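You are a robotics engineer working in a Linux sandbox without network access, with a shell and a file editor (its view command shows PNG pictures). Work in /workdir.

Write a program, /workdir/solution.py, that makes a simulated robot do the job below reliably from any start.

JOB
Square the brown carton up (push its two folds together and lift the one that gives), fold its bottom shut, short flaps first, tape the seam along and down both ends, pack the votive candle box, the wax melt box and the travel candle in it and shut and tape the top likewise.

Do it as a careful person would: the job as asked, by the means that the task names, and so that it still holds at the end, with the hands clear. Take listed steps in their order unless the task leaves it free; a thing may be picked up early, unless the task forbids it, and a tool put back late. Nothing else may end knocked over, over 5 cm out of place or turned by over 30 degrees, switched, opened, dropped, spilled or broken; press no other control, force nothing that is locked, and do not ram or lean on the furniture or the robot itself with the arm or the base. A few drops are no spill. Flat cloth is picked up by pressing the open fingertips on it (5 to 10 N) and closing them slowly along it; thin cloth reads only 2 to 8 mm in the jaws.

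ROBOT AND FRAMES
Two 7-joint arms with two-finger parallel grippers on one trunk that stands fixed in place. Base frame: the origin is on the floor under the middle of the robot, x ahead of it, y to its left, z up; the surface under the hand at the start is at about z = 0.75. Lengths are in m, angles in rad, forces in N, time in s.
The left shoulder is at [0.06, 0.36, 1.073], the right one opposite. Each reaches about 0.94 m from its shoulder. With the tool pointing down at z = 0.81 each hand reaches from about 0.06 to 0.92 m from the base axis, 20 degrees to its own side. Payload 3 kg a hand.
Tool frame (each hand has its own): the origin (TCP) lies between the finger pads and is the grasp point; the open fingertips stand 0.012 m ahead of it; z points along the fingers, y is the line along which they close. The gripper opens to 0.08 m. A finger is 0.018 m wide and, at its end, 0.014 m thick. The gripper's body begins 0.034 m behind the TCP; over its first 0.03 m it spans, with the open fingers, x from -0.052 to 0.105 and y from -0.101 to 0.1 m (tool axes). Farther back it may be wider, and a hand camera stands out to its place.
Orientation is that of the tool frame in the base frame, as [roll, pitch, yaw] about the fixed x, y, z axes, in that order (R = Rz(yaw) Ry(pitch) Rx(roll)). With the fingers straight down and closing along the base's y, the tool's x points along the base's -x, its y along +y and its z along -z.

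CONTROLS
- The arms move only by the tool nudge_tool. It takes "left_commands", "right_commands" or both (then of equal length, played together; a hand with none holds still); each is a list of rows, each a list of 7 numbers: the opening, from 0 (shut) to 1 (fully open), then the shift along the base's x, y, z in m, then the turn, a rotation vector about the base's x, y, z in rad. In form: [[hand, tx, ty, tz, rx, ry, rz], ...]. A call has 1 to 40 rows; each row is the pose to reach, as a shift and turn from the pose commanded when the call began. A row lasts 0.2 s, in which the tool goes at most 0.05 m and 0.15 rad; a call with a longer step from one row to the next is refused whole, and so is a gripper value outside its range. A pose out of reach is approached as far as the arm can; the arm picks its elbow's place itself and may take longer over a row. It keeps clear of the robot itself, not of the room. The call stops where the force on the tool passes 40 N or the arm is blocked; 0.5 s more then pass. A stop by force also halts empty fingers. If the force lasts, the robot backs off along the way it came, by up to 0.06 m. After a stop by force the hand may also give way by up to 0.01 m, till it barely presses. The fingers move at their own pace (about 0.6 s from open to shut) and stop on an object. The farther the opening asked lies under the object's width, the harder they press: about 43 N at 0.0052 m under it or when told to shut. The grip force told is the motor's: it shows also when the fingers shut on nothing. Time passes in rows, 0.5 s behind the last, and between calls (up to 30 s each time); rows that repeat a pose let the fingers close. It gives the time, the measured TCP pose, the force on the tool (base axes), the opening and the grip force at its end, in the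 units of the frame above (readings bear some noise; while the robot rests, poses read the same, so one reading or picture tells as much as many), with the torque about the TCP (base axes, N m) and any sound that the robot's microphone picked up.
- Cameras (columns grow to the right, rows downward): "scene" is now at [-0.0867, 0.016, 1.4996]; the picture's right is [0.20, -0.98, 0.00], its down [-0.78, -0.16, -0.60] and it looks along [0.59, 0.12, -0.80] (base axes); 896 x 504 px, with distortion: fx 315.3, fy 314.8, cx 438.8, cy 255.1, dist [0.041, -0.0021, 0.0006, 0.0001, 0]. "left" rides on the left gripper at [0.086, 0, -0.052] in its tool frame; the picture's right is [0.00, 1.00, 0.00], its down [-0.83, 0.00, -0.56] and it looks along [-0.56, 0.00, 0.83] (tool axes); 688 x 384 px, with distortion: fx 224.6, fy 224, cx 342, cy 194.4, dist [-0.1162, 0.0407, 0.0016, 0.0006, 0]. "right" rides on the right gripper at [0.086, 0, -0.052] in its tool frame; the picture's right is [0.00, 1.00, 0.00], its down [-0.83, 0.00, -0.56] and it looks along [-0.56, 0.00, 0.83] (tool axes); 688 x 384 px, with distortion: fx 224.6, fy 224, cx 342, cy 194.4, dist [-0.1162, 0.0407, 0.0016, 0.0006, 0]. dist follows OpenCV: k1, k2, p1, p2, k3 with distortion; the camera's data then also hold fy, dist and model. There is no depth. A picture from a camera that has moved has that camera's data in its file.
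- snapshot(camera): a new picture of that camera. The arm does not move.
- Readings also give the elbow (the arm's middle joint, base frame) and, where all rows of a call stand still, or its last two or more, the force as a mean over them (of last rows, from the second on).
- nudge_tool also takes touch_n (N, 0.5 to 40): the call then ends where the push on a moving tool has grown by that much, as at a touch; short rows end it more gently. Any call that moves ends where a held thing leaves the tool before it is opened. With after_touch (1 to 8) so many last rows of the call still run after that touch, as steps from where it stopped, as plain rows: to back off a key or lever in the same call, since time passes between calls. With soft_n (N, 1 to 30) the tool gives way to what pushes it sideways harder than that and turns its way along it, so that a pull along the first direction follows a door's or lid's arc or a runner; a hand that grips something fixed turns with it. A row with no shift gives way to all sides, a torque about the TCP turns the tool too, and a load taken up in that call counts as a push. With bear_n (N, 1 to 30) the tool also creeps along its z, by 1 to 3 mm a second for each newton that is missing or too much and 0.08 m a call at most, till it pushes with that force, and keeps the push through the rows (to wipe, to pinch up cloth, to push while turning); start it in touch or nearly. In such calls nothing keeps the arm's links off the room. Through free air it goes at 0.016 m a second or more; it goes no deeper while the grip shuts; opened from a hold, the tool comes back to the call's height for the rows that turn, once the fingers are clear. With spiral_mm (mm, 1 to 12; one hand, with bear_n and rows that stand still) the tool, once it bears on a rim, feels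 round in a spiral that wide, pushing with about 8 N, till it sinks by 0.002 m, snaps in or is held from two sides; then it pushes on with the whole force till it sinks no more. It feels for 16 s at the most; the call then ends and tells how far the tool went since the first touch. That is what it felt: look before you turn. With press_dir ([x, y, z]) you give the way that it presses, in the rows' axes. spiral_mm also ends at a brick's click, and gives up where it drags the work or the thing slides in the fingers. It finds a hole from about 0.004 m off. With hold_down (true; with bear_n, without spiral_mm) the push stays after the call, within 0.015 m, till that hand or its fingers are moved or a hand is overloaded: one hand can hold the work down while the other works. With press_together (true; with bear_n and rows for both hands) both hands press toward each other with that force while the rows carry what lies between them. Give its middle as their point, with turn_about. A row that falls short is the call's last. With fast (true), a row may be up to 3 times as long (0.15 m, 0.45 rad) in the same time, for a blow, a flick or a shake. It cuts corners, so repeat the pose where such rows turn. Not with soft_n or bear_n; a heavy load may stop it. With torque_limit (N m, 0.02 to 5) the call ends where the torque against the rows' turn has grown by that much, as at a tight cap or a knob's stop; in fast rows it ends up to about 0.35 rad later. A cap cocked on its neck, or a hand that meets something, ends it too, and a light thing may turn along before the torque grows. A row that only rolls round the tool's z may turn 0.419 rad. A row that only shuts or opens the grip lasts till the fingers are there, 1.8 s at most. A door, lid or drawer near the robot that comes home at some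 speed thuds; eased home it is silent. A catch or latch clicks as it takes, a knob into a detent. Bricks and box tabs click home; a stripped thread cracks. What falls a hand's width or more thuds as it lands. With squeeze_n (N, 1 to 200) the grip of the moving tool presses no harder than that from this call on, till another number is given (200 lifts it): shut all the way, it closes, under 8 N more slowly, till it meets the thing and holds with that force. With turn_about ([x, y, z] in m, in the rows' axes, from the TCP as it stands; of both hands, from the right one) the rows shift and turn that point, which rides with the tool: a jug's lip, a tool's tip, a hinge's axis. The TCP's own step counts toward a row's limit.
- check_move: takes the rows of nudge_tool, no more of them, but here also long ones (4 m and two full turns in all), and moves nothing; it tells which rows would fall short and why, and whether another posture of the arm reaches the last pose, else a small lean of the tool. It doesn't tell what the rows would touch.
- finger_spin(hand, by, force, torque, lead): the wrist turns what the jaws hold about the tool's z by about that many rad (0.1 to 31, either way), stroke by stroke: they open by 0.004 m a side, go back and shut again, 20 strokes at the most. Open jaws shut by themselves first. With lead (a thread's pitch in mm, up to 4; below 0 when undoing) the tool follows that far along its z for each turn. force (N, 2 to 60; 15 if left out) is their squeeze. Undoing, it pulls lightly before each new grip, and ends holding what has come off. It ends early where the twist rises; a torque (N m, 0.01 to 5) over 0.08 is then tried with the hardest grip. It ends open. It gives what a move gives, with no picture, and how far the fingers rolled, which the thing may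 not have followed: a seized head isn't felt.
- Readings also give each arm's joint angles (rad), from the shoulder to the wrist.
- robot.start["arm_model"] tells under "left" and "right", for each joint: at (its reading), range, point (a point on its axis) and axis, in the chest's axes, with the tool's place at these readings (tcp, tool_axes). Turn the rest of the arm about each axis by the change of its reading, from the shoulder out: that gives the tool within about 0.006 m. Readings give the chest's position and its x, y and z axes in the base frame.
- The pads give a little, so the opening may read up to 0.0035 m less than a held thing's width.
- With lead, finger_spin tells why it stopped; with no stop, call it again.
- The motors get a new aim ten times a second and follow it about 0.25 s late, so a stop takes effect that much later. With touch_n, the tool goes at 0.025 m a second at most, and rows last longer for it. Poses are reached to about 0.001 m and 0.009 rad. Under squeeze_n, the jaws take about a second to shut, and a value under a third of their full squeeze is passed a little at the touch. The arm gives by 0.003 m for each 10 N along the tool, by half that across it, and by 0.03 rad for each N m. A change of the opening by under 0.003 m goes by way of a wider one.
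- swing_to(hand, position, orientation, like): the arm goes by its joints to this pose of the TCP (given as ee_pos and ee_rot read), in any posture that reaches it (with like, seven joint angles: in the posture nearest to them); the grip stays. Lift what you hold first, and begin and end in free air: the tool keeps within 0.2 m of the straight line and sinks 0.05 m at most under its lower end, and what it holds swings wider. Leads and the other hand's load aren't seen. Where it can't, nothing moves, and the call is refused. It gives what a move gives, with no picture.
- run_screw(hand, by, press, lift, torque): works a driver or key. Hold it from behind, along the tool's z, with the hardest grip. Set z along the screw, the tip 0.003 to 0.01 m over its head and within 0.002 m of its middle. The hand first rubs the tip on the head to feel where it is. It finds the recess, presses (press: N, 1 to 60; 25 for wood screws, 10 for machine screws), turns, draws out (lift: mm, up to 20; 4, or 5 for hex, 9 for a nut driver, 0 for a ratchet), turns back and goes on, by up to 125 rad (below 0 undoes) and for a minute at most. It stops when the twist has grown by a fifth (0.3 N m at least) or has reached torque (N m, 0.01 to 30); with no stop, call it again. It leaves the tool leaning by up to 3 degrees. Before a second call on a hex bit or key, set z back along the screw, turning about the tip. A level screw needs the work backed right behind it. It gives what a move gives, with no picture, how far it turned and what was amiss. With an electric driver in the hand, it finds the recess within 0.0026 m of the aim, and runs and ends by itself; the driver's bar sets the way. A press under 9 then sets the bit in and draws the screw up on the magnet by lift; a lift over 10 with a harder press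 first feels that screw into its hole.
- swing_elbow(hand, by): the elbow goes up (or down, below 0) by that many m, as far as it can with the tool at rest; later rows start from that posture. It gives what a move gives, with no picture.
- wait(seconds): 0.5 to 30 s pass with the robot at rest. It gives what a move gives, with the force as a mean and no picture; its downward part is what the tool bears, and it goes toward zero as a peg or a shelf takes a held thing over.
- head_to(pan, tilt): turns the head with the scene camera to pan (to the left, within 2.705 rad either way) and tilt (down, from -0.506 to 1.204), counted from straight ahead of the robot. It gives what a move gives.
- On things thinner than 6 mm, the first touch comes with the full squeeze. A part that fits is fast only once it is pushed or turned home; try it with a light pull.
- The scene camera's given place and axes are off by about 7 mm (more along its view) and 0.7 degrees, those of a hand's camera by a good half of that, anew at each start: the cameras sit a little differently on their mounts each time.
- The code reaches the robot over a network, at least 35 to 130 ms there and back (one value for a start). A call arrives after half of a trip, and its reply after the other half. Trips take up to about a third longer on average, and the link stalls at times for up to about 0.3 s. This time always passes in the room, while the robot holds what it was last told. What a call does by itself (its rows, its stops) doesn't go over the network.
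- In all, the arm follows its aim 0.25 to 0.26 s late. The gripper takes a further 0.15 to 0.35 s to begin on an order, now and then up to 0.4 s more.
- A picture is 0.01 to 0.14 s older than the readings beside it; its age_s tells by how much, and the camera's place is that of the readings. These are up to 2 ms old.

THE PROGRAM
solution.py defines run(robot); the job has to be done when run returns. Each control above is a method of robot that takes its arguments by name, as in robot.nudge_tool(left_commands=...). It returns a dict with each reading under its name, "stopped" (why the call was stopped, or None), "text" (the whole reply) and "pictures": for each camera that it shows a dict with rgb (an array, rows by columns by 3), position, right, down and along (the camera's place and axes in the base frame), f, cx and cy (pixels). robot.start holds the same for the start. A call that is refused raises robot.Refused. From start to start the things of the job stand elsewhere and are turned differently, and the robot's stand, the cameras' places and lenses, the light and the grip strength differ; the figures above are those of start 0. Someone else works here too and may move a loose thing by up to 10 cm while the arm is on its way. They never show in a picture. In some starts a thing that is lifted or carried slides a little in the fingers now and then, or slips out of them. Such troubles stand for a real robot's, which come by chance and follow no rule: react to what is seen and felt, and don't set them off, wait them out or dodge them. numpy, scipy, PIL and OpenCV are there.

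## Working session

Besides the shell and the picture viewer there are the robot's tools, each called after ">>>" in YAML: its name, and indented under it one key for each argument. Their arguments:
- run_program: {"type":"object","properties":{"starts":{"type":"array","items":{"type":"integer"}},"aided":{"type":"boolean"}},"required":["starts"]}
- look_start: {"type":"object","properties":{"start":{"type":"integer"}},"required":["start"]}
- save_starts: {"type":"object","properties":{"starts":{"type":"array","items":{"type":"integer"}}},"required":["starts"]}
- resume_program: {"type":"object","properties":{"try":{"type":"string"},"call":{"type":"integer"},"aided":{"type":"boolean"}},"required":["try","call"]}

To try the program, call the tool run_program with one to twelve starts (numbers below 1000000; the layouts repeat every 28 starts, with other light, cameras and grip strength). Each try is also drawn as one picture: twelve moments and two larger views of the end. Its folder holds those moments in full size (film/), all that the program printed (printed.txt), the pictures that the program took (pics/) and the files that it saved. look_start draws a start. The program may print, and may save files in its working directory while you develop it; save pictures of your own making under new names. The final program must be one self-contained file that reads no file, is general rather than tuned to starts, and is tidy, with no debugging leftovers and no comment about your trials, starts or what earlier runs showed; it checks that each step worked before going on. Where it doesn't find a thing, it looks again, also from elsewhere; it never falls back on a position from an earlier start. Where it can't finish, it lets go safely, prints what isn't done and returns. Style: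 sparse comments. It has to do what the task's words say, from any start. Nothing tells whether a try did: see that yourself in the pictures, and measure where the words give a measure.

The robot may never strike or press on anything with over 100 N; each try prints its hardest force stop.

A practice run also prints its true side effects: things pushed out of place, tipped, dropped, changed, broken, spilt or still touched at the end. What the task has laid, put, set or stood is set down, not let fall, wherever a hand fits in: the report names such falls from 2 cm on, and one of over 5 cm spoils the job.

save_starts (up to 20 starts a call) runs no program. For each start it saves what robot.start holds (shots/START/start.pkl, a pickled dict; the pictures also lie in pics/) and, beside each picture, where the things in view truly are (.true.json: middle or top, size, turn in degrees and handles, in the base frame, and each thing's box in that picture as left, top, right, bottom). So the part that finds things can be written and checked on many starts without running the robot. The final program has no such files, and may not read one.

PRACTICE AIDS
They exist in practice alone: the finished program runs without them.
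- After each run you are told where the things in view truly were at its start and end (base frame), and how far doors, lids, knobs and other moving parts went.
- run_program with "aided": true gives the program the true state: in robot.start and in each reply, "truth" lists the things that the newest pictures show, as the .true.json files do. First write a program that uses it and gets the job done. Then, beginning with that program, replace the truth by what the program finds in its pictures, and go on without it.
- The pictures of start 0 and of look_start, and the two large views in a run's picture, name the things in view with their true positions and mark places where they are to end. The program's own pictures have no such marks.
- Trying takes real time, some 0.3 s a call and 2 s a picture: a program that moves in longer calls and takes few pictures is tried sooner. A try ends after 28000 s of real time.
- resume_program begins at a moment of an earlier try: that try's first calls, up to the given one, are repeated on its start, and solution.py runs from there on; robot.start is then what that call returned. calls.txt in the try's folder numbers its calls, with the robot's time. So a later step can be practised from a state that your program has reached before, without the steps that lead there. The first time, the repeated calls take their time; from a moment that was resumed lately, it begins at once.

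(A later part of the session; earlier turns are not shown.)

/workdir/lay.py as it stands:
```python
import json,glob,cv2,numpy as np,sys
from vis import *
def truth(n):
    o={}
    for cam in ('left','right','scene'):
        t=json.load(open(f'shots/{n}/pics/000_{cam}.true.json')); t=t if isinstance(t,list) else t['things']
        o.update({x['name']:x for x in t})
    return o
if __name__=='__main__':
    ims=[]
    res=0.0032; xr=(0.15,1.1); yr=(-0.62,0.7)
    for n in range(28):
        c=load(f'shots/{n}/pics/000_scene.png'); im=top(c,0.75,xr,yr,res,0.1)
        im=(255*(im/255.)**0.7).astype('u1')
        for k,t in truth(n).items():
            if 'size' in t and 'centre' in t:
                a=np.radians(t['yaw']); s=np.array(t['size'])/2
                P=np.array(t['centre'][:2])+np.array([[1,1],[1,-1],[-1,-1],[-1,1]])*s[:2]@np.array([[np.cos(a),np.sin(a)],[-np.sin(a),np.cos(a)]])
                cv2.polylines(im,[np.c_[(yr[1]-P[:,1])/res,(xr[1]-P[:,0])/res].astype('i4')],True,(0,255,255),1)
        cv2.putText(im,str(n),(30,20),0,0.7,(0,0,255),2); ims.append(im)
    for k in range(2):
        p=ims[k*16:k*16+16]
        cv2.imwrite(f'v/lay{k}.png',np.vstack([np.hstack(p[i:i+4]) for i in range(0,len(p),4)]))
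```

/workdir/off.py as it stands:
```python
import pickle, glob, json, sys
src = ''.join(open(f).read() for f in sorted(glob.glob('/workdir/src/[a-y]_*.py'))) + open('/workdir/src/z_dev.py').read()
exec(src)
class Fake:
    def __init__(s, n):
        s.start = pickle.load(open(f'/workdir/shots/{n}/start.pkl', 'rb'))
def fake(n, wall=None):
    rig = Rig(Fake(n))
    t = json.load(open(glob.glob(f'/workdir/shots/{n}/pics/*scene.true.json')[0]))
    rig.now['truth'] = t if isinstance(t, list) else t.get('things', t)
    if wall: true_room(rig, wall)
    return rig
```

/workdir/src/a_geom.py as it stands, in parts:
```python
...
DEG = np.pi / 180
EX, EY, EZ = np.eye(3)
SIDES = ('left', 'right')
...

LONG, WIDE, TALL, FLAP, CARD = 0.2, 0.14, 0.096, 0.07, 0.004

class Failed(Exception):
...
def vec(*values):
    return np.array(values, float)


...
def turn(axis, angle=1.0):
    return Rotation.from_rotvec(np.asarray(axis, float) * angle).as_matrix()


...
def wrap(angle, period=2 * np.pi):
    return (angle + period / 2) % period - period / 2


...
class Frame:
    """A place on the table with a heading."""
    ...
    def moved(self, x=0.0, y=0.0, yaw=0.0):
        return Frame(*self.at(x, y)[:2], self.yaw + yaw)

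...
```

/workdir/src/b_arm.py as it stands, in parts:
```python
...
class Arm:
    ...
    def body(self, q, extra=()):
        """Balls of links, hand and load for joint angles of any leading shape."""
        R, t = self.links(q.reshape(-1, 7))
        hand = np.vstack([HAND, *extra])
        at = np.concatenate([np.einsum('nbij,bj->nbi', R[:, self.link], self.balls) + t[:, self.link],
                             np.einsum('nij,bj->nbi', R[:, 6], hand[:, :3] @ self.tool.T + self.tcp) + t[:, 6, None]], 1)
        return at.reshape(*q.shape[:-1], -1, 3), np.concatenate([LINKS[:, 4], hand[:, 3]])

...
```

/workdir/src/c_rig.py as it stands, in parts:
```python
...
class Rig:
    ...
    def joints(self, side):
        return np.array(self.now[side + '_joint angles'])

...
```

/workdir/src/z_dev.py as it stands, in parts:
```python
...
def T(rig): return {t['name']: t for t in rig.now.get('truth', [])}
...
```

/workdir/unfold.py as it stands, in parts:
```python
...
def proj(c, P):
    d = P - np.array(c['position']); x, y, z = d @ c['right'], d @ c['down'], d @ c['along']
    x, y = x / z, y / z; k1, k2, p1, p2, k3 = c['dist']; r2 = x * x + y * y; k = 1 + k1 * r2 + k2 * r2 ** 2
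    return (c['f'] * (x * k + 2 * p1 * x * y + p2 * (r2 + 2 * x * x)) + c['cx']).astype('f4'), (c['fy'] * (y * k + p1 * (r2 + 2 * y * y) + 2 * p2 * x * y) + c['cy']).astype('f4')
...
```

View /workdir/v/a.png

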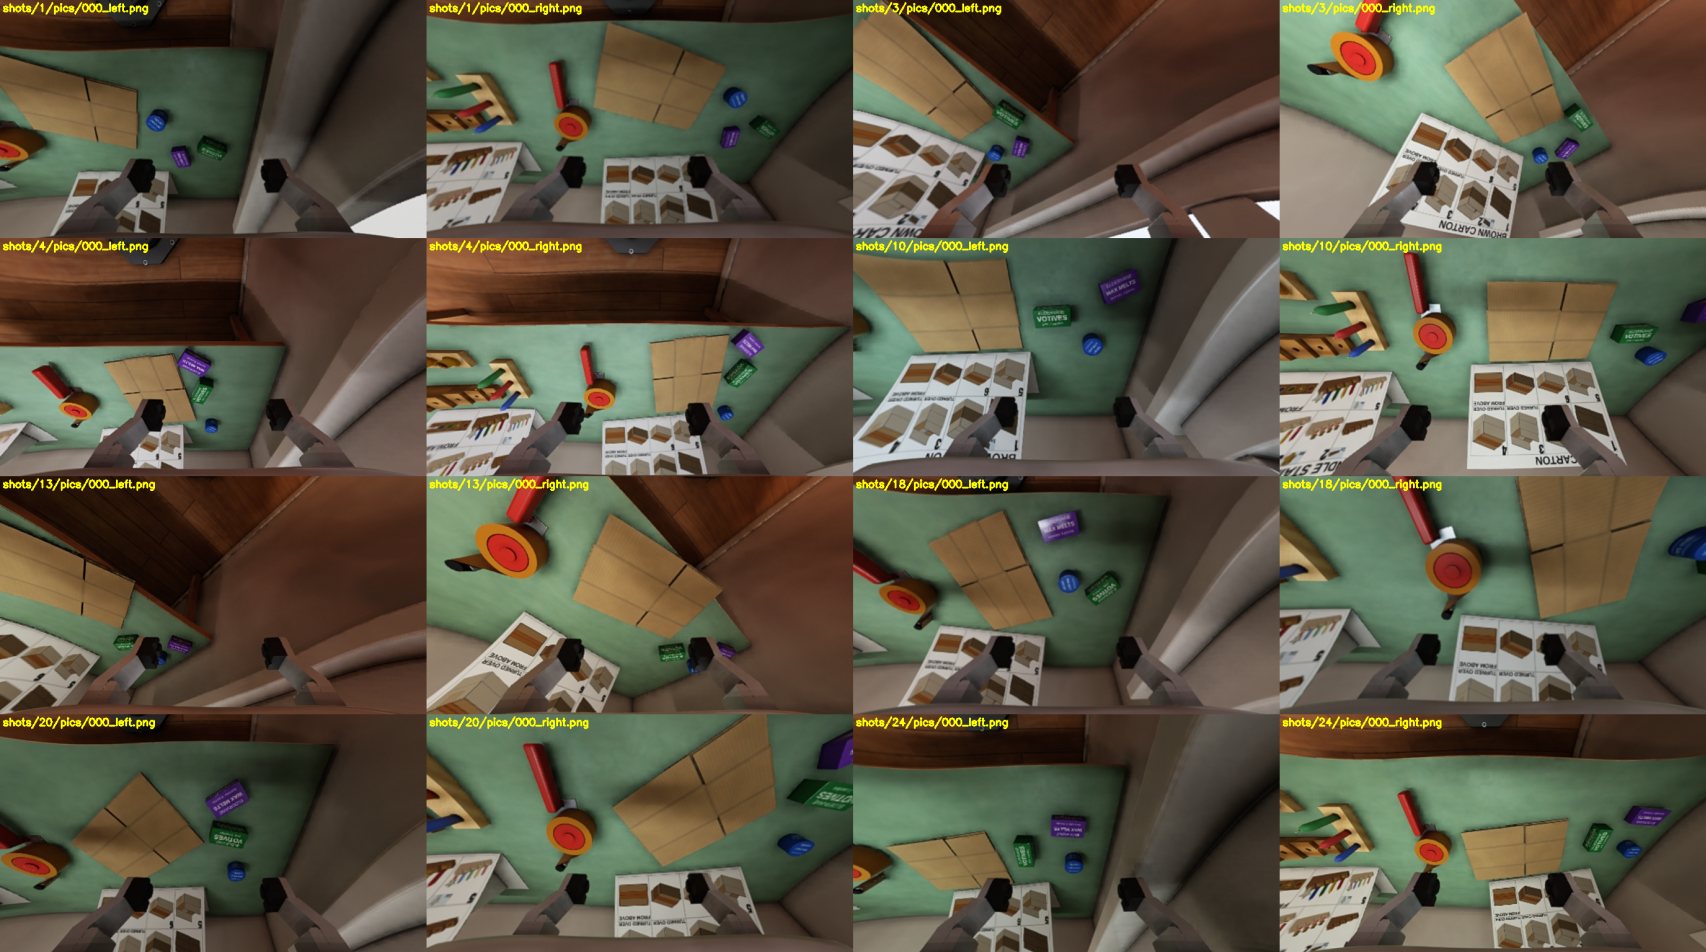

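```bash
cd /workdir && cat > src/d_view.py <<'E'


# Colours as ranges of log(red / green), log(blue / green) and log(green), each counted from the table's.
COLOURS = {
    'table': ((-0.13, 0.17), (-0.17, 0.15), (-9, 9)),
    'card': ((0.28, 0.8), (-0.65, -0.04), (-9, 9)),
    'carton': ((0.26, 1.0), (-1.9, -0.02), (-9, 9)),
    'red': ((1.0, 9), (-0.45, 0.5), (-9, 9)),
    'green': ((-9, -0.17), (-0.8, 0.2), (-9, 9)),
    'purple': ((0.3, 9), (0.5, 9), (-9, 9)),
    'blue': ((-9, 0.1), (0.45, 9), (-9, 9)),
    'white': ((0.12, 0.38), (0.07, 0.34), (-0.35, 9))}
MOUNT_SPREAD = {'scene': [0.007] * 3 + [0.012] * 3, 'left': [0.004] * 3 + [0.007] * 3, 'right': [0.004] * 3 + [0.007] * 3}


class Camera:
    def __init__(self, name):
        self.name, self.mount, self.table = name, np.zeros(6), vec(-0.25, -0.23, 4.7)


class View:
    """A picture without its distortion; the balls are what hides the room in it."""

    def __init__(self, camera, picture, balls=()):
        self.camera, self.position = camera, np.array(picture['position'], float)
        self.axes = np.column_stack([picture['right'], picture['down'], picture['along']]).astype(float)
        self.focal, self.middle = vec(picture['f'], picture['fy']), vec(picture['cx'], picture['cy'])
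        K = np.array([[self.focal[0], 0, self.middle[0]], [0, self.focal[1], self.middle[1]], [0, 0, 1]])
        raw = np.ascontiguousarray(picture['rgb'])
        self.size = raw.shape[1::-1]
        maps = cv2.initUndistortRectifyMap(K, np.array(picture['dist'], float), None, K, self.size, cv2.CV_32FC1)
        self.rgb = cv2.remap(raw, *maps, cv2.INTER_CUBIC).astype(np.float32)
        clear = cv2.erode(cv2.remap(np.ones(raw.shape[:2], np.uint8), *maps, cv2.INTER_NEAREST), np.ones((5, 5)), borderValue=0)
        for centre, radius in balls:
            at, depth = self.project(centre)
            if depth > radius + 0.02 and np.abs(at).max() < 5000:
                slant = np.linalg.norm(centre - self.position) / depth
                cv2.circle(clear, tuple(map(int, at)), int(self.focal[0] * radius / depth * slant), 0, -1)
        self.clear = clear > 0
        log = np.log(cv2.GaussianBlur(self.rgb, (0, 0), 0.8) + 6)
        tone = np.dstack([log[..., 0] - log[..., 1], log[..., 2] - log[..., 1], log[..., 1]])
        like = (np.abs(tone - camera.table)[..., :2] < 0.16).all(-1) & self.clear
        if like.sum() > 8000:
            camera.table = np.median(tone[like], 0)
        self.tone, self.masks = tone - camera.table, {}

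    def mask(self, colour):
        if colour not in self.masks:
            if colour.startswith('not '):
                self.masks[colour] = ~self.mask(colour[4:]) & self.clear
            else:
                low, high = np.array(COLOURS[colour]).T
                self.masks[colour] = ((self.tone > low) & (self.tone < high)).all(-1) & self.clear
        return self.masks[colour]

    def project(self, points, mount=None):
        mount = self.camera.mount if mount is None else mount
        p = ((points - self.position) @ self.axes - mount[:3]) @ turn(mount[3:])
        return p[..., :2] / np.maximum(p[..., 2:], 1e-3) * self.focal + self.middle, p[..., 2]

    def pick(self, image, pixels):
        at = np.rint(np.clip(pixels, 0, np.subtract(self.size, 1))).astype(int)
        return image[at[..., 1], at[..., 0]]

    def shows(self, colour, points):
        """1 where a point shows the colour, -1 where it shows another, 0 where it is not in view."""
        return self.pick(2 * self.mask(colour).astype(np.int8) - self.clear, self.project(points)[0])

    def outline(self, parts):
        """Points on the outline of convex parts: two corner numbers and a share each, and their outward normals."""
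        cover, found, first = np.zeros(self.size[::-1], np.uint8), [], 0
        for part in parts:
            at, depth = self.project(part)
            if depth.min() > 0.015:
                hull = cv2.convexHull(at.astype(np.float32), returnPoints=False).ravel()
                cv2.fillConvexPoly(cover, np.rint(at[hull] * 16).astype(np.int32), 1, shift=4)
                for i, j in zip(hull, np.roll(hull, -1)):
                    along = at[j] - at[i]
                    length = np.linalg.norm(along)
                    n = min(150, int(length / 4 + 0.75))
                    found += [(first + i, first + j, (k + 0.5) / n, along[1] / length, -along[0] / length) for k in range(n)]
            first += len(part)
        found = np.reshape(found, (-1, 5))
        at = self.project(on_edges(np.vstack(parts), found))[0]
        free = (self.pick(cover, at + 2 * found[:, 3:]) == 0) & (self.pick(cover, at + 4 * found[:, 3:]) == 0)
        keep = free & self.pick(self.clear, at)
        return found[keep], at[keep]

    def edges(self, parts, inside, outside, reach):
        """For points of the outline, the nearest place where the one colour gives way to the other."""
        found, at = self.outline(parts)
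        if not len(found):
            return found, at, 0
        normal, offsets = found[:, None, 3:], np.arange(-reach - 4, reach + 5)
        line = at[:, None] + normal * offsets[:, None]
        a, b = self.pick(self.mask(inside), line) * 1.0, self.pick(self.mask(outside), line) * 1.0
        step = sum(a[:, 4 - k:len(offsets) - 4 - k] + b[:, 4 + k:len(offsets) - 4 + k] for k in (1, 2, 3, 4))
        best = np.argmax(step - np.abs(offsets[4:-4]) * 0.8 / reach, 1)
        line = (at + normal[:, 0] * (best - reach)[:, None])[:, None] + normal * np.arange(-3.5, 3.6, 0.5)[:, None]
        colour = cv2.remap(self.rgb, line.astype(np.float32), None, cv2.INTER_LINEAR)
        near, far = colour[:, :3].mean(1), colour[:, -3:].mean(1)
        mix = np.einsum('nki,ni->nk', colour - far[:, None], near - far) / (((near - far) ** 2).sum(1, keepdims=True) + 1)
        edge = line[:, 0] + normal[:, 0] * (0.5 * np.clip(mix, 0, 1).sum(1) - 0.25)[:, None]
        keep = step[np.arange(len(best)), best] >= 6
        return found[keep], edge[keep], len(found)


def on_edges(corners, found):
    a, b = corners[found[:, 0].astype(int)], corners[found[:, 1].astype(int)]
    return a + (b - a) * found[:, 2:3]


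class Model:
    """A thing's looks: convex parts that depend on some values, set down at x, y and yaw."""

    def __init__(self, parts, inside, outside=None, values=(), spread=()):
        self.parts, self.inside, self.outside = parts, inside, outside or 'not ' + inside
        self.values, self.spread = np.array(values, float), np.array(spread, float)

    def placed(self, state):
        frame = Frame(*state[:3])
        return [frame.o + part @ frame.R.T for part in self.parts(*state[3:])]

    def sample(self, count=60):
        rng, parts = np.random.default_rng(1), self.parts(*self.values)
        sizes = np.array([np.sort(np.ptp(part, axis=0))[1:].prod() for part in parts])
        return np.vstack([rng.dirichlet(np.full(len(part), 1.2 / len(part)), int(np.ceil(count * size / sizes.sum()))) @ part
                          for part, size in zip(parts, sizes)])


class Fit:
    """The states of some models that best explain their outlines; cameras that are named are set right as well."""

    def __init__(self, views, models, frames, cameras=(), reaches=(14, 7, 4)):
        start = np.concatenate([[*f.o[:2], f.yaw, *m.values] for m, f in zip(models, frames)] + [np.zeros(6)] * len(cameras))
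        spread = np.concatenate([[0.03, 0.03, 0.3, *m.spread] for m in models] + [MOUNT_SPREAD[c.name] for c in cameras])
        cuts = np.cumsum([3 + len(m.values) for m in models] + [6] * len(cameras))[:-1]

        def misses(x, pairs):
            blocks = np.split(start + x * spread, cuts)
            corners = [np.vstack(m.placed(state)) for m, state in zip(models, blocks)]
            mounts = dict(zip(cameras, blocks[len(models):]))
            return np.concatenate([((view.project(on_edges(corners[k], found), mounts.get(view.camera))[0] - edge) * found[:, 3:]).sum(1)
                                   for view, k, found, edge, _ in pairs])

        x = np.zeros(len(start))
        x[len(x) - 6 * len(cameras):] = np.ravel([c.mount / MOUNT_SPREAD[c.name] for c in cameras])
        for reach in reaches:
            states = np.split(start + x * spread, cuts)
            pairs = [(view, k, *view.edges(m.placed(states[k]), m.inside, m.outside, reach)) for view in views for k, m in enumerate(models)]
            for scale in (reach / 2, reach / 3, reach / 5, reach / 5):
                miss = misses(x, pairs)
                J = np.column_stack([(misses(x + 1e-3 * e, pairs) - miss) / 1e-3 for e in np.eye(len(x))])
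                weight = 0.25 / (1 + (miss / scale) ** 2) ** 2
                H = J.T @ (J * weight[:, None]) + np.eye(len(x))
                x = x - np.linalg.solve(H, J.T @ (weight * miss) + x)
            states = np.split(start + x * spread, cuts)
            for camera, mount in zip(cameras, states[len(models):]):
                camera.mount = mount
        self.states = states[:len(models)]
        self.frame, self.values = Frame(*states[0][:3]), states[0][3:]
        self.doubt = (np.sqrt(np.diag(np.linalg.inv(H))) * spread)[:3]
        self.count = int((np.abs(misses(x, pairs)) < 1.5).sum())
        self.agree = self.count / max(1, sum(len(pair[2]) for pair in pairs))
        self.found = self.count / max(1, sum(pair[4] for pair in pairs))
        self.pairs = pairs  # DEV


def search(views, clues, places, yaws):
    """Tries points (colour, points, weight) at each place and yaw; gives the marks by yaw and place."""
    marks = np.zeros((len(yaws), len(places)))
    for k, yaw in enumerate(yaws):
        for colour, points, weight in clues:
            at = places[:, None] + points @ turn(EZ, yaw).T
            seen = np.array([view.shows(colour, at) for view in views])
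            marks[k] += weight * ((seen > 0).sum(0) / np.maximum(np.abs(seen).sum(0), 1)).mean(1)
    return marks


def best_place(views, clues, places, yaws):
    marks = search(views, clues, places, yaws)
    k, i = np.unravel_index(np.argmax(marks), marks.shape)
    return Frame(*places[i, :2], yaws[k]), marks[k, i]


def grid(frame, xs, ys, step):
    x, y = np.meshgrid(np.arange(xs[0], xs[1] + 1e-6, step), np.arange(ys[0], ys[1] + 1e-6, step))
    return frame.o + np.column_stack([x.ravel(), y.ravel()]) @ frame.R[:, :2].T
E
cat > src/e_things.py <<'E'


def box(xs, ys, zs):
    return np.array([(x, y, z) for x in xs for y in ys for z in zs], float)


def drum(x, y, radius, zs):
    return np.array([(x + radius * np.cos(a), y + radius * np.sin(a), z) for a in np.arange(20) * np.pi / 10 for z in zs])


def both(half):
    return -half, half


def flat_parts():
    """The flat carton; the fold that stays is at +y, the bottom flaps are at -x."""
    return [np.vstack([box(both(0.1185), both(0.17), (0, 0.004)), box(both(0.1185), (-0.17, 0.03), (0.013,)), box(both(0.115), (0.169,), (0.008,))])]


# How the carton may stand: the turn from upright, and whether the lower flaps are shut.
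STANCES = {'tube': (turn(EY, -np.pi / 2) @ turn(EZ, np.pi / 2), False), 'inverted': (np.eye(3), False),
           'side': (turn(EY, np.pi / 2), True), 'upright': (np.eye(3), True)}


def carton_parts(stance, shear, *angles):
    """The squared carton: its walls and its upper flaps (left, right, far, near), then the lower ones."""
    R, shut = STANCES[stance]
    parts = [box(both(HALF_LONG + CARD / 2), both(HALF_WIDE + CARD / 2), (-TALL / 2 - shut * CARD / 2, TALL / 2 - CARD / 2))]
    hinges = [(EY, HALF_WIDE, 0.099, TALL / 2), (-EY, HALF_WIDE, 0.099, TALL / 2),
              (EX, HALF_LONG, 0.067, TALL / 2 - CARD), (-EX, HALF_LONG, 0.067, TALL / 2 - CARD)]
    for k, angle in enumerate(angles):
        (out, half, width, height), up = hinges[k % 4], EZ if k < 4 else -EZ
        axes = [up * np.cos(angle) - out * np.sin(angle), np.cross(up, out), up * np.sin(angle) + out * np.cos(angle)]
        parts.append(out * half + up * height + box((0, FLAP), both(width), both(CARD / 2)) @ axes)
    parts = [(part + np.outer(part[:, 1], EX * np.tan(shear))) @ R.T for part in parts]
    lift = {'tube': HALF_WIDE + CARD / 2, 'side': HALF_LONG + CARD / 2}.get(stance, RIM.get(stance, 0) - TALL / 2)
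    return [part + EZ * lift for part in parts]


def carton_model(stance, long=0.0, short=0.0):
    lower = [] if STANCES[stance][1] else [0] * 4
    values, spread = [0, long, long, short, short] + lower, [3, 8, 8, 8, 8] + [2] * len(lower)
    return Model(lambda *v: carton_parts(stance, *v), 'carton', 'table', np.multiply(values, DEG), np.multiply(spread, DEG))


FLAT = Model(flat_parts, 'card', 'table')
# The tape gun lying on its side, from the place on its handle where it is held.
GUN = Model(lambda: [box((-0.117, 0.011), both(0.011), (0.016, 0.042)), drum(0.072, 0.027, 0.038, (0.052, 0.054))], 'red')
GOODS = {'votive candle box': ('green', (0.09, 0.046, 0.04)), 'wax melt box': ('purple', (0.085, 0.05, 0.028)),
         'travel candle': ('blue', (0.056, 0.056, 0.04))}
LEAFLET = Model(lambda: [np.vstack([box((0, 0.193), both(0.21), (0,)), box((0.0965,), both(0.21), (0.265,))])], 'white')


def goods_model(name):
    colour, (long, wide, tall) = GOODS[name]
    return Model(lambda: [drum(0, 0, wide / 2, (0, tall)) if long == wide else box(both(long / 2), both(wide / 2), (0, tall))], colour)


def find_table(views):
    """The table's front left corner, with x along its depth."""
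    cells = grid(Frame(0, 0, 0), (0.1, 1.4), (-0.9, 1.0), 0.005)
    seen = np.array([view.shows('table', cells) for view in views])
    green = ((seen > 0).sum(0) > 0.4 * np.abs(seen).sum(0)).reshape(-1, len(np.unique(cells[:, 0])))
    green = cells[ndimage.binary_opening(green, iterations=3).ravel()]
    if len(green) < 3000:
        raise Failed('the table is not in view')

    def sharpness(yaw):
        depth = green @ turn(EZ, yaw)[:, 0]
        return np.maximum(0, 0.03 - np.abs(depth - np.percentile(depth, 0.1))).sum()

    yaw = max(np.arange(-65, 65, 0.5) * DEG, key=sharpness)
    local = green @ turn(EZ, yaw)
    return Frame(*(turn(EZ, yaw) @ vec(np.percentile(local[:, 0], 0.3) - 0.002, np.percentile(local[:, 1], 99.9) + 0.005, 0))[:2], yaw)


def find_leaflets(views, table):
    """The standing leaflets, by the middle of their front foot."""
    ys = np.linspace(-0.2, 0.2, 14)
    face = np.array([(0.364 * z, y, z) for y in ys for z in (0.006, 0.012)] + [(0.364 * z, y, z) for y in both(0.203) for z in (0.03, 0.06, 0.09)])
    around = np.array([(-0.01, y, 0) for y in ys] + [(x, y, 0) for y in both(0.222) for x in (-0.005, 0.005, 0.015)])
    clues, found = [('white', face, 1), ('white', around, -1)], []
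    places, yaws = grid(table, (0.2, 0.66), (-1.5, -0.15), 0.01), table.yaw + np.arange(-16, 17, 2) * DEG
    marks = search(views, clues, places, yaws)
    while marks.max() > 0.33 and len(found) < 3:
        k, i = np.unravel_index(np.argmax(marks), marks.shape)
        rough = Frame(*places[i, :2], yaws[k])
        found.append(best_place(views, clues, grid(rough, both(0.012), both(0.03), 0.003), rough.yaw + np.arange(-3, 4) * DEG)[0])
        found[-1].mark = marks.max()  # DEV
        marks[:, np.abs(rough.local(places)[:, 1]) < 0.4] = 0
    return found


def find_flat(views, places):
    ring = np.array([(x, y, 0) for x in both(0.13) for y in np.linspace(-0.16, 0.16, 8)] + [(x, y, 0) for y in both(0.182) for x in np.linspace(-0.11, 0.11, 6)])
    inner = np.array([(x, y, 0.01) for x in np.linspace(-0.105, 0.105, 6) for y in np.linspace(-0.157, 0.157, 8)])
    return best_place(views, [('card', inner, 1), ('card', ring, -0.5)], places, np.arange(-90, 90, 6) * DEG)


def slot_side(views, frame):
    """Positive if the dark slots between the flaps lie toward the frame's +y."""
    def darkest(view, y):
        points = np.array([[frame.at(x, y + dy, 0.011) for x in (-0.1, -0.085, -0.07, 0.07, 0.085, 0.1)] for dy in np.linspace(-0.012, 0.012, 17)])
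        at = view.project(points)[0]
        light = view.pick(view.tone[..., 2], at)
        return ((np.median(light, 0) - light.min(0)) * view.pick(view.clear, at).all(0)).mean()
    return sum(darkest(view, 0.03) - darkest(view, -0.03) for view in views)


def find(views, model, places, yaws):
    return best_place(views, [(model.inside, model.sample(), 1)], places, yaws)
E
python3 - <<'E'
p='/workdir/src/a_geom.py'; s=open(p).read()
s=s.replace("LONG, WIDE, TALL, FLAP, CARD = 0.2, 0.14, 0.096, 0.07, 0.004","HALF_LONG, HALF_WIDE, TALL, FLAP, CARD = 0.1015, 0.072, 0.096, 0.071, 0.004\nRIM = {'inverted': 0.167, 'upright': 0.098}")
open(p,'w').write(s)
E
cat > tv.py <<'E'
from off import *
from lay import truth
import time
def views_of(rig):
    cams={n:Camera(n) for n in ('scene','left','right')}
    balls={s:list(zip(*[np.squeeze(x) for x in rig.arm[s].body(rig.joints(s)[None])])) for s in SIDES}
    return cams,[View(cams[n],rig.now['pictures'][n],[b for s in SIDES if s!=n for b in balls[s]]) for n in cams]
def draw(view,fits):
    im=np.clip(view.rgb[:,:,::-1],0,255).astype('u1').copy(); im[~view.clear]//=2
    for m,state in fits:
        for p in view.outline(m.placed(state))[1]: cv2.circle(im,tuple(np.rint(p).astype(int).tolist()),0,(0,255,255),-1)
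    return im
def true_flat(T):
    i=T['brown carton inside']; a=i['yaw']*DEG
    if 'brown carton back wall' in T and 'brown carton left wall' in T:
        C=np.array(T['brown carton back wall']['pivot']); B=np.array(T['brown carton left wall']['pivot']); ax=np.array(T['brown carton back wall']['axis'])
        d=(C-B)[:2]; d/=np.linalg.norm(d); c=(C[:2]-d*0.17+B[:2]+d*0.03)/2; return Frame(*c,np.arctan2(d[1],d[0])+np.pi/2)
if __name__=='__main__':
  for n in map(int,sys.argv[1:]):
    rig=fake(n); T=truth(n); t0=time.time(); cams,V=views_of(rig)
    table=find_table(V); L=find_leaflets(V,table); places=grid(table,(0.02,0.68),(-1.4,-0.03),0.015)
    f,mark=find_flat(V,places); g,gm=find(V,GUN,places,np.arange(0,360,12)*DEG)
    models=[FLAT,GUN]; frames=[f,g]; marks=[mark,gm]
    for name in GOODS:
        m=goods_model(name); fr,mk=find(V,m,places,np.arange(0,180,20 if 'box' in name else 180)*DEG); models.append(m); frames.append(fr); marks.append(mk)
    t1=time.time(); F=Fit(V,models,frames,list(cams.values()),(16,10,6,4)); f=F.frame; slot=slot_side(V,f)
    if slot<0: f=f.moved(yaw=np.pi)
    tf=true_flat(T); e=lambda a,b:np.round([*(1000*(a.o-b.o)[:2]),wrap(a.yaw-b.yaw)/DEG],1)
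    t=T['red tape gun']; tg=Frame(*t['handles'][0][:2],t['yaw']*DEG).moved(0.063)
    lt=T.get('carton leaflet'); tl=Frame(*lt['centre'][:2],(lt['yaw']+90)*DEG).moved(-0.0965) if lt else None
    print(n,table,np.round(marks,2),f'slot {slot:.2f}','flat',e(f,tf) if tf else '','gun',e(Frame(*F.states[1]),tg),*[np.round(1000*(s[:2]-T[k]['centre'][:2])).astype(int) for s,k in zip(F.states[2:],GOODS)],
      'leaf',[round(l.mark,2) for l in L],e(min(L,key=lambda l:np.linalg.norm(l.o-tl.o)),tl) if tl else '',f'{F.agree:.2f} {F.found:.2f} {t1-t0:.1f}s {time.time()-t1:.1f}s')
    fits=list(zip(models,F.states))+[(LEAFLET,[*l.o[:2],l.yaw]) for l in L]
    ims=[draw(v,fits) for v in V]; cv2.imwrite(f'v/s{n}.png',np.vstack([np.pad(ims[0],((0,0),(0,480),(0,0))),np.hstack(ims[1:])]))
E
python3 tv.py $(seq 0 27)
```

```text
0 (0.2554, 0.6076, -0.5) [0.86 0.92 0.74 0.76 0.89] slot 2.41 flat [ 5.2 -3.   0.6] gun [-1.3 -5.4  0.3] [4 0] [6 1] [6 0] leaf [np.float64(0.9), np.float64(0.57)] [ 5.9  5.8 -1.5] 0.88 0.84 13.4s 2.1s
1 (0.3000, 0.6409, -0.5) [0.91 0.82 0.76 0.85 0.88] slot 2.31 flat [-2.7 -3.8  0.5] gun [-5.4 -7.3 -0.4] [-2 -1] [-1 -3] [-2 -2] leaf [np.float64(0.91), np.float64(0.72)]  0.89 0.88 13.8s 1.7s
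2 (0.3449, 0.6386, 0.5) [0.85 0.78 0.63 0.84 0.94] slot 2.12 flat [ 1.8 -2.7  0.4] gun [-1.  -4.7 -0.4] [ 2 -2] [ 2 -3] [ 3 -2] leaf [np.float64(0.72), np.float64(0.69)]  0.87 0.79 13.7s 1.8s
3 (0.8463, 0.1353, -45.5) [0.89 0.84 0.59 0.83 0.92] slot 1.98 flat [1.5 1.7 0.2] gun [-4.5  1.  -0.3] [1 1] [1 0] [2 0] leaf [np.float64(0.95)] [2.6 0.9 0.5] 0.86 0.81 14.4s 1.9s
4 (0.4600, 0.6385, -0.5) [0.85 0.82 0.79 0.86 0.88] slot -1.87 flat  gun [-0.5 -2.9 -1. ] [ 6 -2] [ 6 -1] [ 8 -3] leaf [np.float64(0.81), np.float64(0.65)]  0.83 0.79 14.2s 1.9s
5 (0.2429, 0.6371, 1.0) [0.88 0.77 0.68 0.64 0.88] slot 2.07 flat [4.  4.2 0.8] gun [ 0.9  0.1 -0.3] [3 6] [2 4] [3 7] leaf [np.float64(0.63), np.float64(0.35)] [-2.  13.1 -1. ] 0.84 0.80 14.1s 1.9s
6 (0.2980, 0.6000, 0.0) [0.87 0.76 0.68 0.82 0.9 ] slot 2.28 flat [ 1.1 -1.9  0. ] gun [-5.5 -6.5 -0.5] [ 1 -2] [ 2 -2] [ 2 -1] leaf [np.float64(0.64), np.float64(0.44)] [-1.2 -7.8 -1. ] 0.86 0.85 15.0s 1.3s
7 (0.3506, 0.5988, 0.5) [0.89 0.8  0.79 0.92 0.95] slot 2.72 flat [1.9 0.4 0.5] gun [ 0.2 -2.2 -0.5] [4 1] [2 1] [3 3] leaf [np.float64(0.85), np.float64(0.76)] [ 4.5  7.3 -1.5] 0.89 0.86 14.2s 1.3s
8 (0.4538, 0.6491, -0.5) [0.93 0.8  0.74 0.81 0.9 ] slot 2.33 flat [ 0.7 -5.   0.5] gun [-3.4 -9.5 -0.2] [ 1 -2] [ 1 -3] [ 1 -2] leaf [np.float64(0.81), np.float64(0.48)] [ -0.2 -10.6   0.5] 0.84 0.84 13.7s 1.3s
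9 (0.2530, 0.5946, 0.0) [0.91 0.86 0.72 0.89 0.93] slot 2.81 flat [ 0.2 -2.1  0.8] gun [-2.4 -5.9  0. ] [-1  0] [-2  0] [0 1] leaf [np.float64(0.91), np.float64(0.44)] [ 0.5 -2.4  0. ] 0.89 0.89 13.6s 1.9s
10 (0.2480, 0.7350, 0.0) [0.88 0.79 0.73 0.81 0.9 ] slot 2.76 flat [ 0.2 -3.7  0.2] gun [-4.5 -6.1 -0.4] [ 0 -1] [0 0] [1 0] leaf [np.float64(0.92), np.float64(0.85)] [0.5 0.6 0. ] 0.88 0.84 14.6s 1.3s
11 (0.2852, 0.7641, -1.0) [0.81 0.74 0.68 0.72 0.8 ] slot 2.10 flat [ 1.7 -3.6  0. ] gun [-4.4 -5.6 -0.5] [ 3 -1] [ 2 -1] [ 4 -1] leaf [np.float64(0.62), np.float64(0.46)] [-0.2 -3.6 -1. ] 0.84 0.82 13.8s 1.5s
12 (0.2580, 0.6400, 0.0) [0.96 0.81 0.52 0.77 0.94] slot 3.21 flat [-1.3  0.6 -0.3] gun [-8.  -2.7 -0.8] [-1  1] [0 2] [2 1] leaf [np.float64(0.81), np.float64(0.41)] [ 3.5 -2.7 -1. ] 0.83 0.79 12.0s 1.4s
13 (0.8402, 0.0578, -44.5) [0.84 0.76 0.71 0.68 0.66] slot 3.43 flat [ 4.9 -1.3  0.1] gun [ 0.1 -1.  -0.3] [ 7 -1] [6 0] [ 7 -1] leaf [np.float64(0.76)]  0.86 0.71 13.6s 1.4s
14 (0.3530, 0.6450, 0.0) [0.92 0.83 0.77 0.81 0.93] slot 1.84 flat [ 5.8 -2.   0.8] gun [ 1.9 -5.1 -0.3] [5 0] [4 0] [ 7 -1] leaf [np.float64(0.81), np.float64(0.61)] [5.8 3.4 0. ] 0.91 0.89 13.7s 1.8s
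15 (0.2941, 0.5918, -0.5) [0.92 0.89 0.75 0.8  0.94] slot 2.80 flat [-4.1 -7.3  0.4] gun [ -9.6 -10.8   0.1] [-3 -3] [-5 -2] [-2 -4] leaf [np.float64(0.93), np.float64(0.38)] [-4.4 -8.4 -0.5] 0.87 0.85 13.9s 1.8s
16 (0.3580, 0.6000, 0.0) [0.92 0.79 0.79 0.49 0.91] slot 2.26 flat [8.4 0.6 0.7] gun [ 5.9 -2.  -0.1] [7 2] [3 1] [9 2] leaf [np.float64(0.93)] [9.5 3.9 0. ] 0.89 0.83 13.8s 1.6s
17 (0.2943, 0.5839, 0.5) [0.95 0.74 0.74 0.8  0.92] slot 1.91 flat [-4.3 -1.7 -0.2] gun [-9.2 -2.1 -0.7] [-6 -2] [-4 -2] [-6 -4] leaf [np.float64(0.77), np.float64(0.46)] [ -1.1 -10.6   1.5] 0.85 0.78 14.6s 1.8s
18 (0.2530, 0.6950, 0.0) [0.88 0.73 0.71 0.49 0.87] slot -2.34 flat [ 3.  -2.7  0.3] gun [-4.9 -4.9 -0.2] [-1 -1] [-1 -1] [ 1 -1] leaf [np.float64(0.66), np.float64(0.44)] [ 1.6  4.8 -1. ] 0.81 0.78 13.6s 1.7s
19 (0.4480, 0.6500, 0.0) [0.83 0.69 0.67 0.76 0.84] slot 1.57 flat [-0.8 -5.6  1. ] gun [-3.5 -8.6 -0.4] [-3 -5] [-3 -5] [-2 -4] leaf [np.float64(0.49), np.float64(0.49)]  0.88 0.84 12.4s 1.6s
20 (0.2967, 0.6941, 0.5) [0.9  0.81 0.72 0.83 0.9 ] slot 2.14 flat [5.  0.1 0.7] gun [ 1.  -3.  -0.2] [4 1] [3 0] [5 2] leaf [np.float64(0.83), np.float64(0.56)] [ 0.2 -1.3 -0.5] 0.85 0.83 13.8s 1.9s
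21 (0.3530, 0.6400, 0.0) [0.95 0.86 0.71 0.81 0.89] slot 1.85 flat [ 4.3 -3.1  1.3] gun [ 0.  -9.3 -0.4] [ 2 -1] [ 2 -3] [ 3 -1] leaf [np.float64(0.89), np.float64(0.79)]  0.89 0.86 14.7s 1.5s
22 (0.8690, 0.1437, -46.0) [0.79 0.8  0.62 0.65 0.52] slot 2.81 flat [ 2.7 -6.2  0.9] gun [-5.7 -2.1 -0.3] [ 3 -1] [ 3 -1] [-579 -823] leaf [np.float64(0.77), np.float64(0.35)]  0.83 0.78 15.7s 1.5s
23 (0.3030, 0.7400, 0.0) [0.91 0.81 0.84 0.8  0.94] slot 2.76 flat [ 3.2 -2.8  1.2] gun [ 2.3 -6.3 -0.1] [0 2] [3 0] [3 1] leaf [np.float64(0.85), np.float64(0.65)] [ 6.4 -7.5  1. ] 0.87 0.84 13.6s 1.7s
24 (0.3497, 0.6456, -0.5) [0.86 0.84 0.76 0.84 0.95] slot 1.49 flat [ 0.3 -0.1  1.5] gun [-9.7 -1.1 -0.1] [-3  0] [-3  0] [-2  1] leaf [np.float64(0.72), np.float64(0.72), np.float64(0.35)]  0.83 0.76 13.1s 1.2s
25 (0.3432, 0.6536, 0.5) [0.9  0.77 0.82 0.87 0.92] slot 2.22 flat [-4.5 -0.9  0.4] gun [-7.  -3.7  0.5] [-5  2] [-5  0] [-4  2] leaf [np.float64(0.8), np.float64(0.71)] [-1.   7.1 -0.5] 0.89 0.89 13.9s 1.7s
26 (0.3530, 0.6436, -1.0) [0.84 0.74 0.69 0.6  0.87] slot 1.42 flat [ 7.6 -2.3  0.9] gun [ 3.9 -3.9  0.1] [6 0] [ 4 -1] [6 0] leaf [np.float64(0.76), np.float64(0.68)]  0.87 0.83 13.3s 1.3s
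27 (0.2430, 0.6400, 0.0) [0.9  0.84 0.73 0.66 0.95] slot 2.09 flat [-0.8 -3.5  0.4] gun [-4.2 -8.8  0.2] [-2 -2] [ 1 -3] [-1 -1] leaf [np.float64(0.74), np.float64(0.59)] [-3.1 -3.2  1. ] 0.90 0.85 13.7s 1.6s
```

```bash
cd /workdir && python3 - <<'E'
import cv2,numpy as np
a=cv2.imread('v/s10.png')[504:,688:]; b=cv2.imread('v/s18.png')[504:,688:]
a=cv2.resize(a[:250,120:620],None,fx=3,fy=3,interpolation=cv2.INTER_NEAREST); b=cv2.resize(b[:250,150:650],None,fx=3,fy=3,interpolation=cv2.INTER_NEAREST)
cv2.imwrite('v/a.png',np.vstack([a,b]))
E
```

```text
(no output)
```

View /workdir/v/a.png

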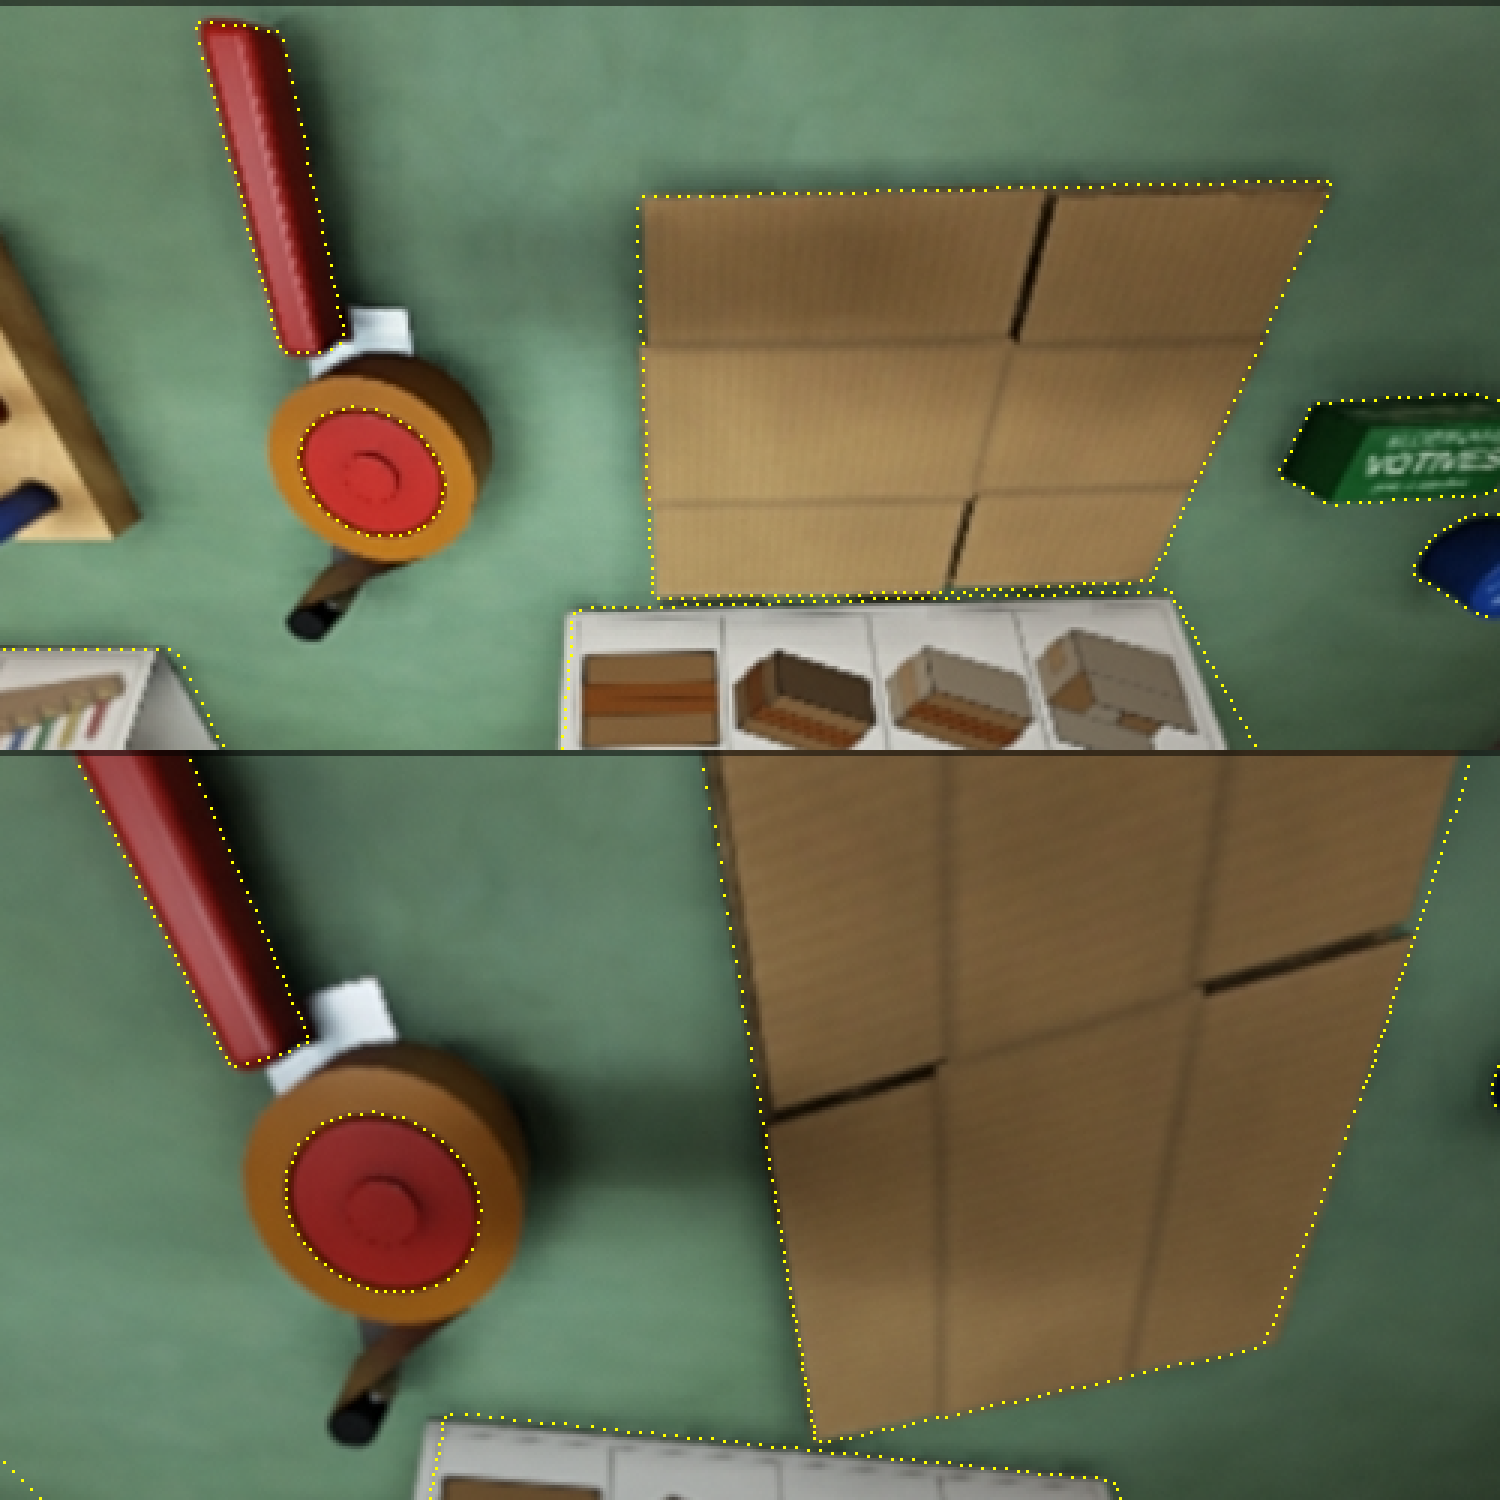

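```bash
cd /workdir && python3 - <<'E'
p='/workdir/src/d_view.py'; s=open(p).read()
s=s.replace("[[0.03, 0.03, 0.3, *m.spread] for m in models]","[[*m.play, *m.spread] for m in models]")
s=s.replace("        self.values, self.spread = np.array(values, float), np.array(spread, float)\n","        self.values, self.spread, self.play = np.array(values, float), np.array(spread, float), (0.03, 0.03, 0.3)\n")
open(p,'w').write(s)
E
cat > dims.py <<'E'
from tv import *
def flat(xl,xs,ya,yc,fa,fc,zc,zb):
    def panel(x,y0,z0,y1,z1): return np.array([(a,y,z+d) for a in both(x) for y,z in ((y0,z0),(y1,z1)) for d in both(0.002)])
    P=[]
    for w,wall in ((0.048,1),(None,0)):
        a,c=(ya,yc) if wall else (fa,fc)
        P+=[panel(w or xl,a,0.002,-0.03,0.002),panel(w or xs,-0.03,0.002,-c,0.002),panel(w or xs,a,0.006,0.03,zb),panel(w or xl,0.03,zb,-c,zc)]
    return P
def gun(u0,u1,hv,hw,hz,r,cu,cv,top,rad):
    sec=[(sv*(hv-r+r*np.cos(a)),hz+sw*(hw-r+r*np.sin(a))) for sv in (-1,1) for sw in (-1,1) for a in (0,np.pi/4,np.pi/2)]
    return [np.array([(u,v,w) for u in (u0,u1) for v,w in sec]),drum(cu,cv,rad,(top,))]
R=[[],[],[],[],[]]
for n in range(28):
    rig=fake(n); T=truth(n); cams,V=views_of(rig); tf=true_flat(T)
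    if not tf: continue
    t=T['red tape gun']; tg=Frame(*t['handles'][0][:2],t['yaw']*DEG).moved(0.063)
    M=[Model(flat,'card','table',[0.1185,0.115,0.17,0.17,0.168,0.168,0.011,0.01],[0.003]*8),Model(gun,'red',None,[-0.117,0.011,0.011,0.013,0.029,0.005,0.072,0.027,0.054,0.038],[0.003,0.003,0.001,0.003,0.0005,0.002]+[0.003]*4)]
    Fs=[tf,tg]
    for name,(col,sz) in GOODS.items():
        M.append(Model((lambda l,w,h:[box(both(l/2),both(w/2),(0,h))]) if 'box' in name else (lambda l,w,h:[drum(0,0,w/2,(0,h))]),col,None,sz,[0.0005]*3)); Fs.append(Frame(*T[name]['centre'][:2],T[name]['yaw']*DEG))
    for m in M: m.play=(0.0004,0.0004,0.005)
    F=Fit(V,M,Fs,list(cams.values()),(16,10,6,4,4))
    for k in range(5): R[k].append(F.states[k][3:])
    print(n,f'{F.agree:.2f}',*[np.round(c.mount*[1000,1000,1000,57,57,57],1) for c in cams.values()])
for r in R: print(np.round(np.mean(r,0)*1000,1),np.round(np.std(r,0)*1000,1))
E
python3 dims.py | tail -16
```

```text
17 0.94 [-3.5 -1.1 -5.6  0.4 -0.5  0.2] [ 1.3  4.6 -0.6 -0.1  0.2  0.1] [ 1.2  5.4  4.9 -0.4  0.1 -0.1]
18 0.93 [-1.4  1.4 10.4 -0.2 -0.7 -0. ] [ 0.9  2.2 -2.6  0.1  0.1 -0.3] [ 2.3  4.5 -2.8 -0.2 -0.1 -0. ]
19 0.93 [ 0.1  3.7 13.1 -0.2 -0.1  0.3] [ 5.4  3.2 -8.1 -0.5 -0.1  0.2] [ 1.7  8.6 -6.  -0.1  0.4 -0. ]
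20 0.91 [ 1.5  0.9 -1.4 -0.2  0.1 -0.2] [ 3.4  1.1  1.5  0.   0.2 -0.1] [-0.5  1.2 -7.4  0.2  0.1  0.2]
21 0.94 [-1.7  2.3  9.3 -0.  -0.2 -0. ] [ 1.9  0.2 -0.1  0.   0.3  0. ] [ 1.2  1.4 -0.6 -0.   0.  -0.1]
22 0.87 [ 4.   0.7 12.9 -0.3  0.9  0.6] [ 2.3  1.4  4.5  0.1  0.5 -0.2] [ 1.  -2.5  2.3  0.4  0.2 -0.3]
23 0.93 [ 2.3  3.2  2.9 -0.  -0.2 -0.2] [ 1.5  1.7 -2.3 -0.1  0.1  0.5] [ 3.8  0.  -5.   0.2 -0.2  0.3]
24 0.90 [ 1.7 -1.2  1.3 -0.   0.1 -0.2] [ 1.   2.5  0.6 -0.2  0.1  0.1] [-1.3  5.2  2.1 -0.3  0.  -0.3]
25 0.94 [ 1.8  2.7 -6.2 -0.1  0.5 -0.2] [-0.1  5.1  1.3 -0.1  0.1 -0.1] [ 2.5  2.7  6.5 -0.4  0.1  0.1]
26 0.92 [-2.3 -6.   3.4  0.5 -0.3  0.1] [ 2.1 -2.2  1.1  0.3  0.1  0.1] [-2.  -0.6 -3.4 -0.   0.1  0.3]
27 0.92 [ 1.4 -1.7 -0.7  0.4  0.2  0.1] [ 3.5  1.6 -1.1 -0.   0.3 -0.2] [ 3.4  0.1  3.5 -0.1  0.1  0.2]
[118.3 114.  169.3 170.1 166.5 167.3  10.2  10.8] [0.4 1.3 0.5 0.5 1.  0.8 0.7 0.5]
[-118.5    8.7   11.1   14.8   29.     4.5   68.6   26.6   52.8   38.3] [1.1 0.7 0.2 0.8 0.  0.2 0.6 0.6 0.8 0.2]
[89.9 46.  39.9] [0.1 0.1 0.1]
[84.9 49.9 27.9] [0.1 0.1 0.1]
[56.  55.8 39.9] [0.  0.1 0. ]
```

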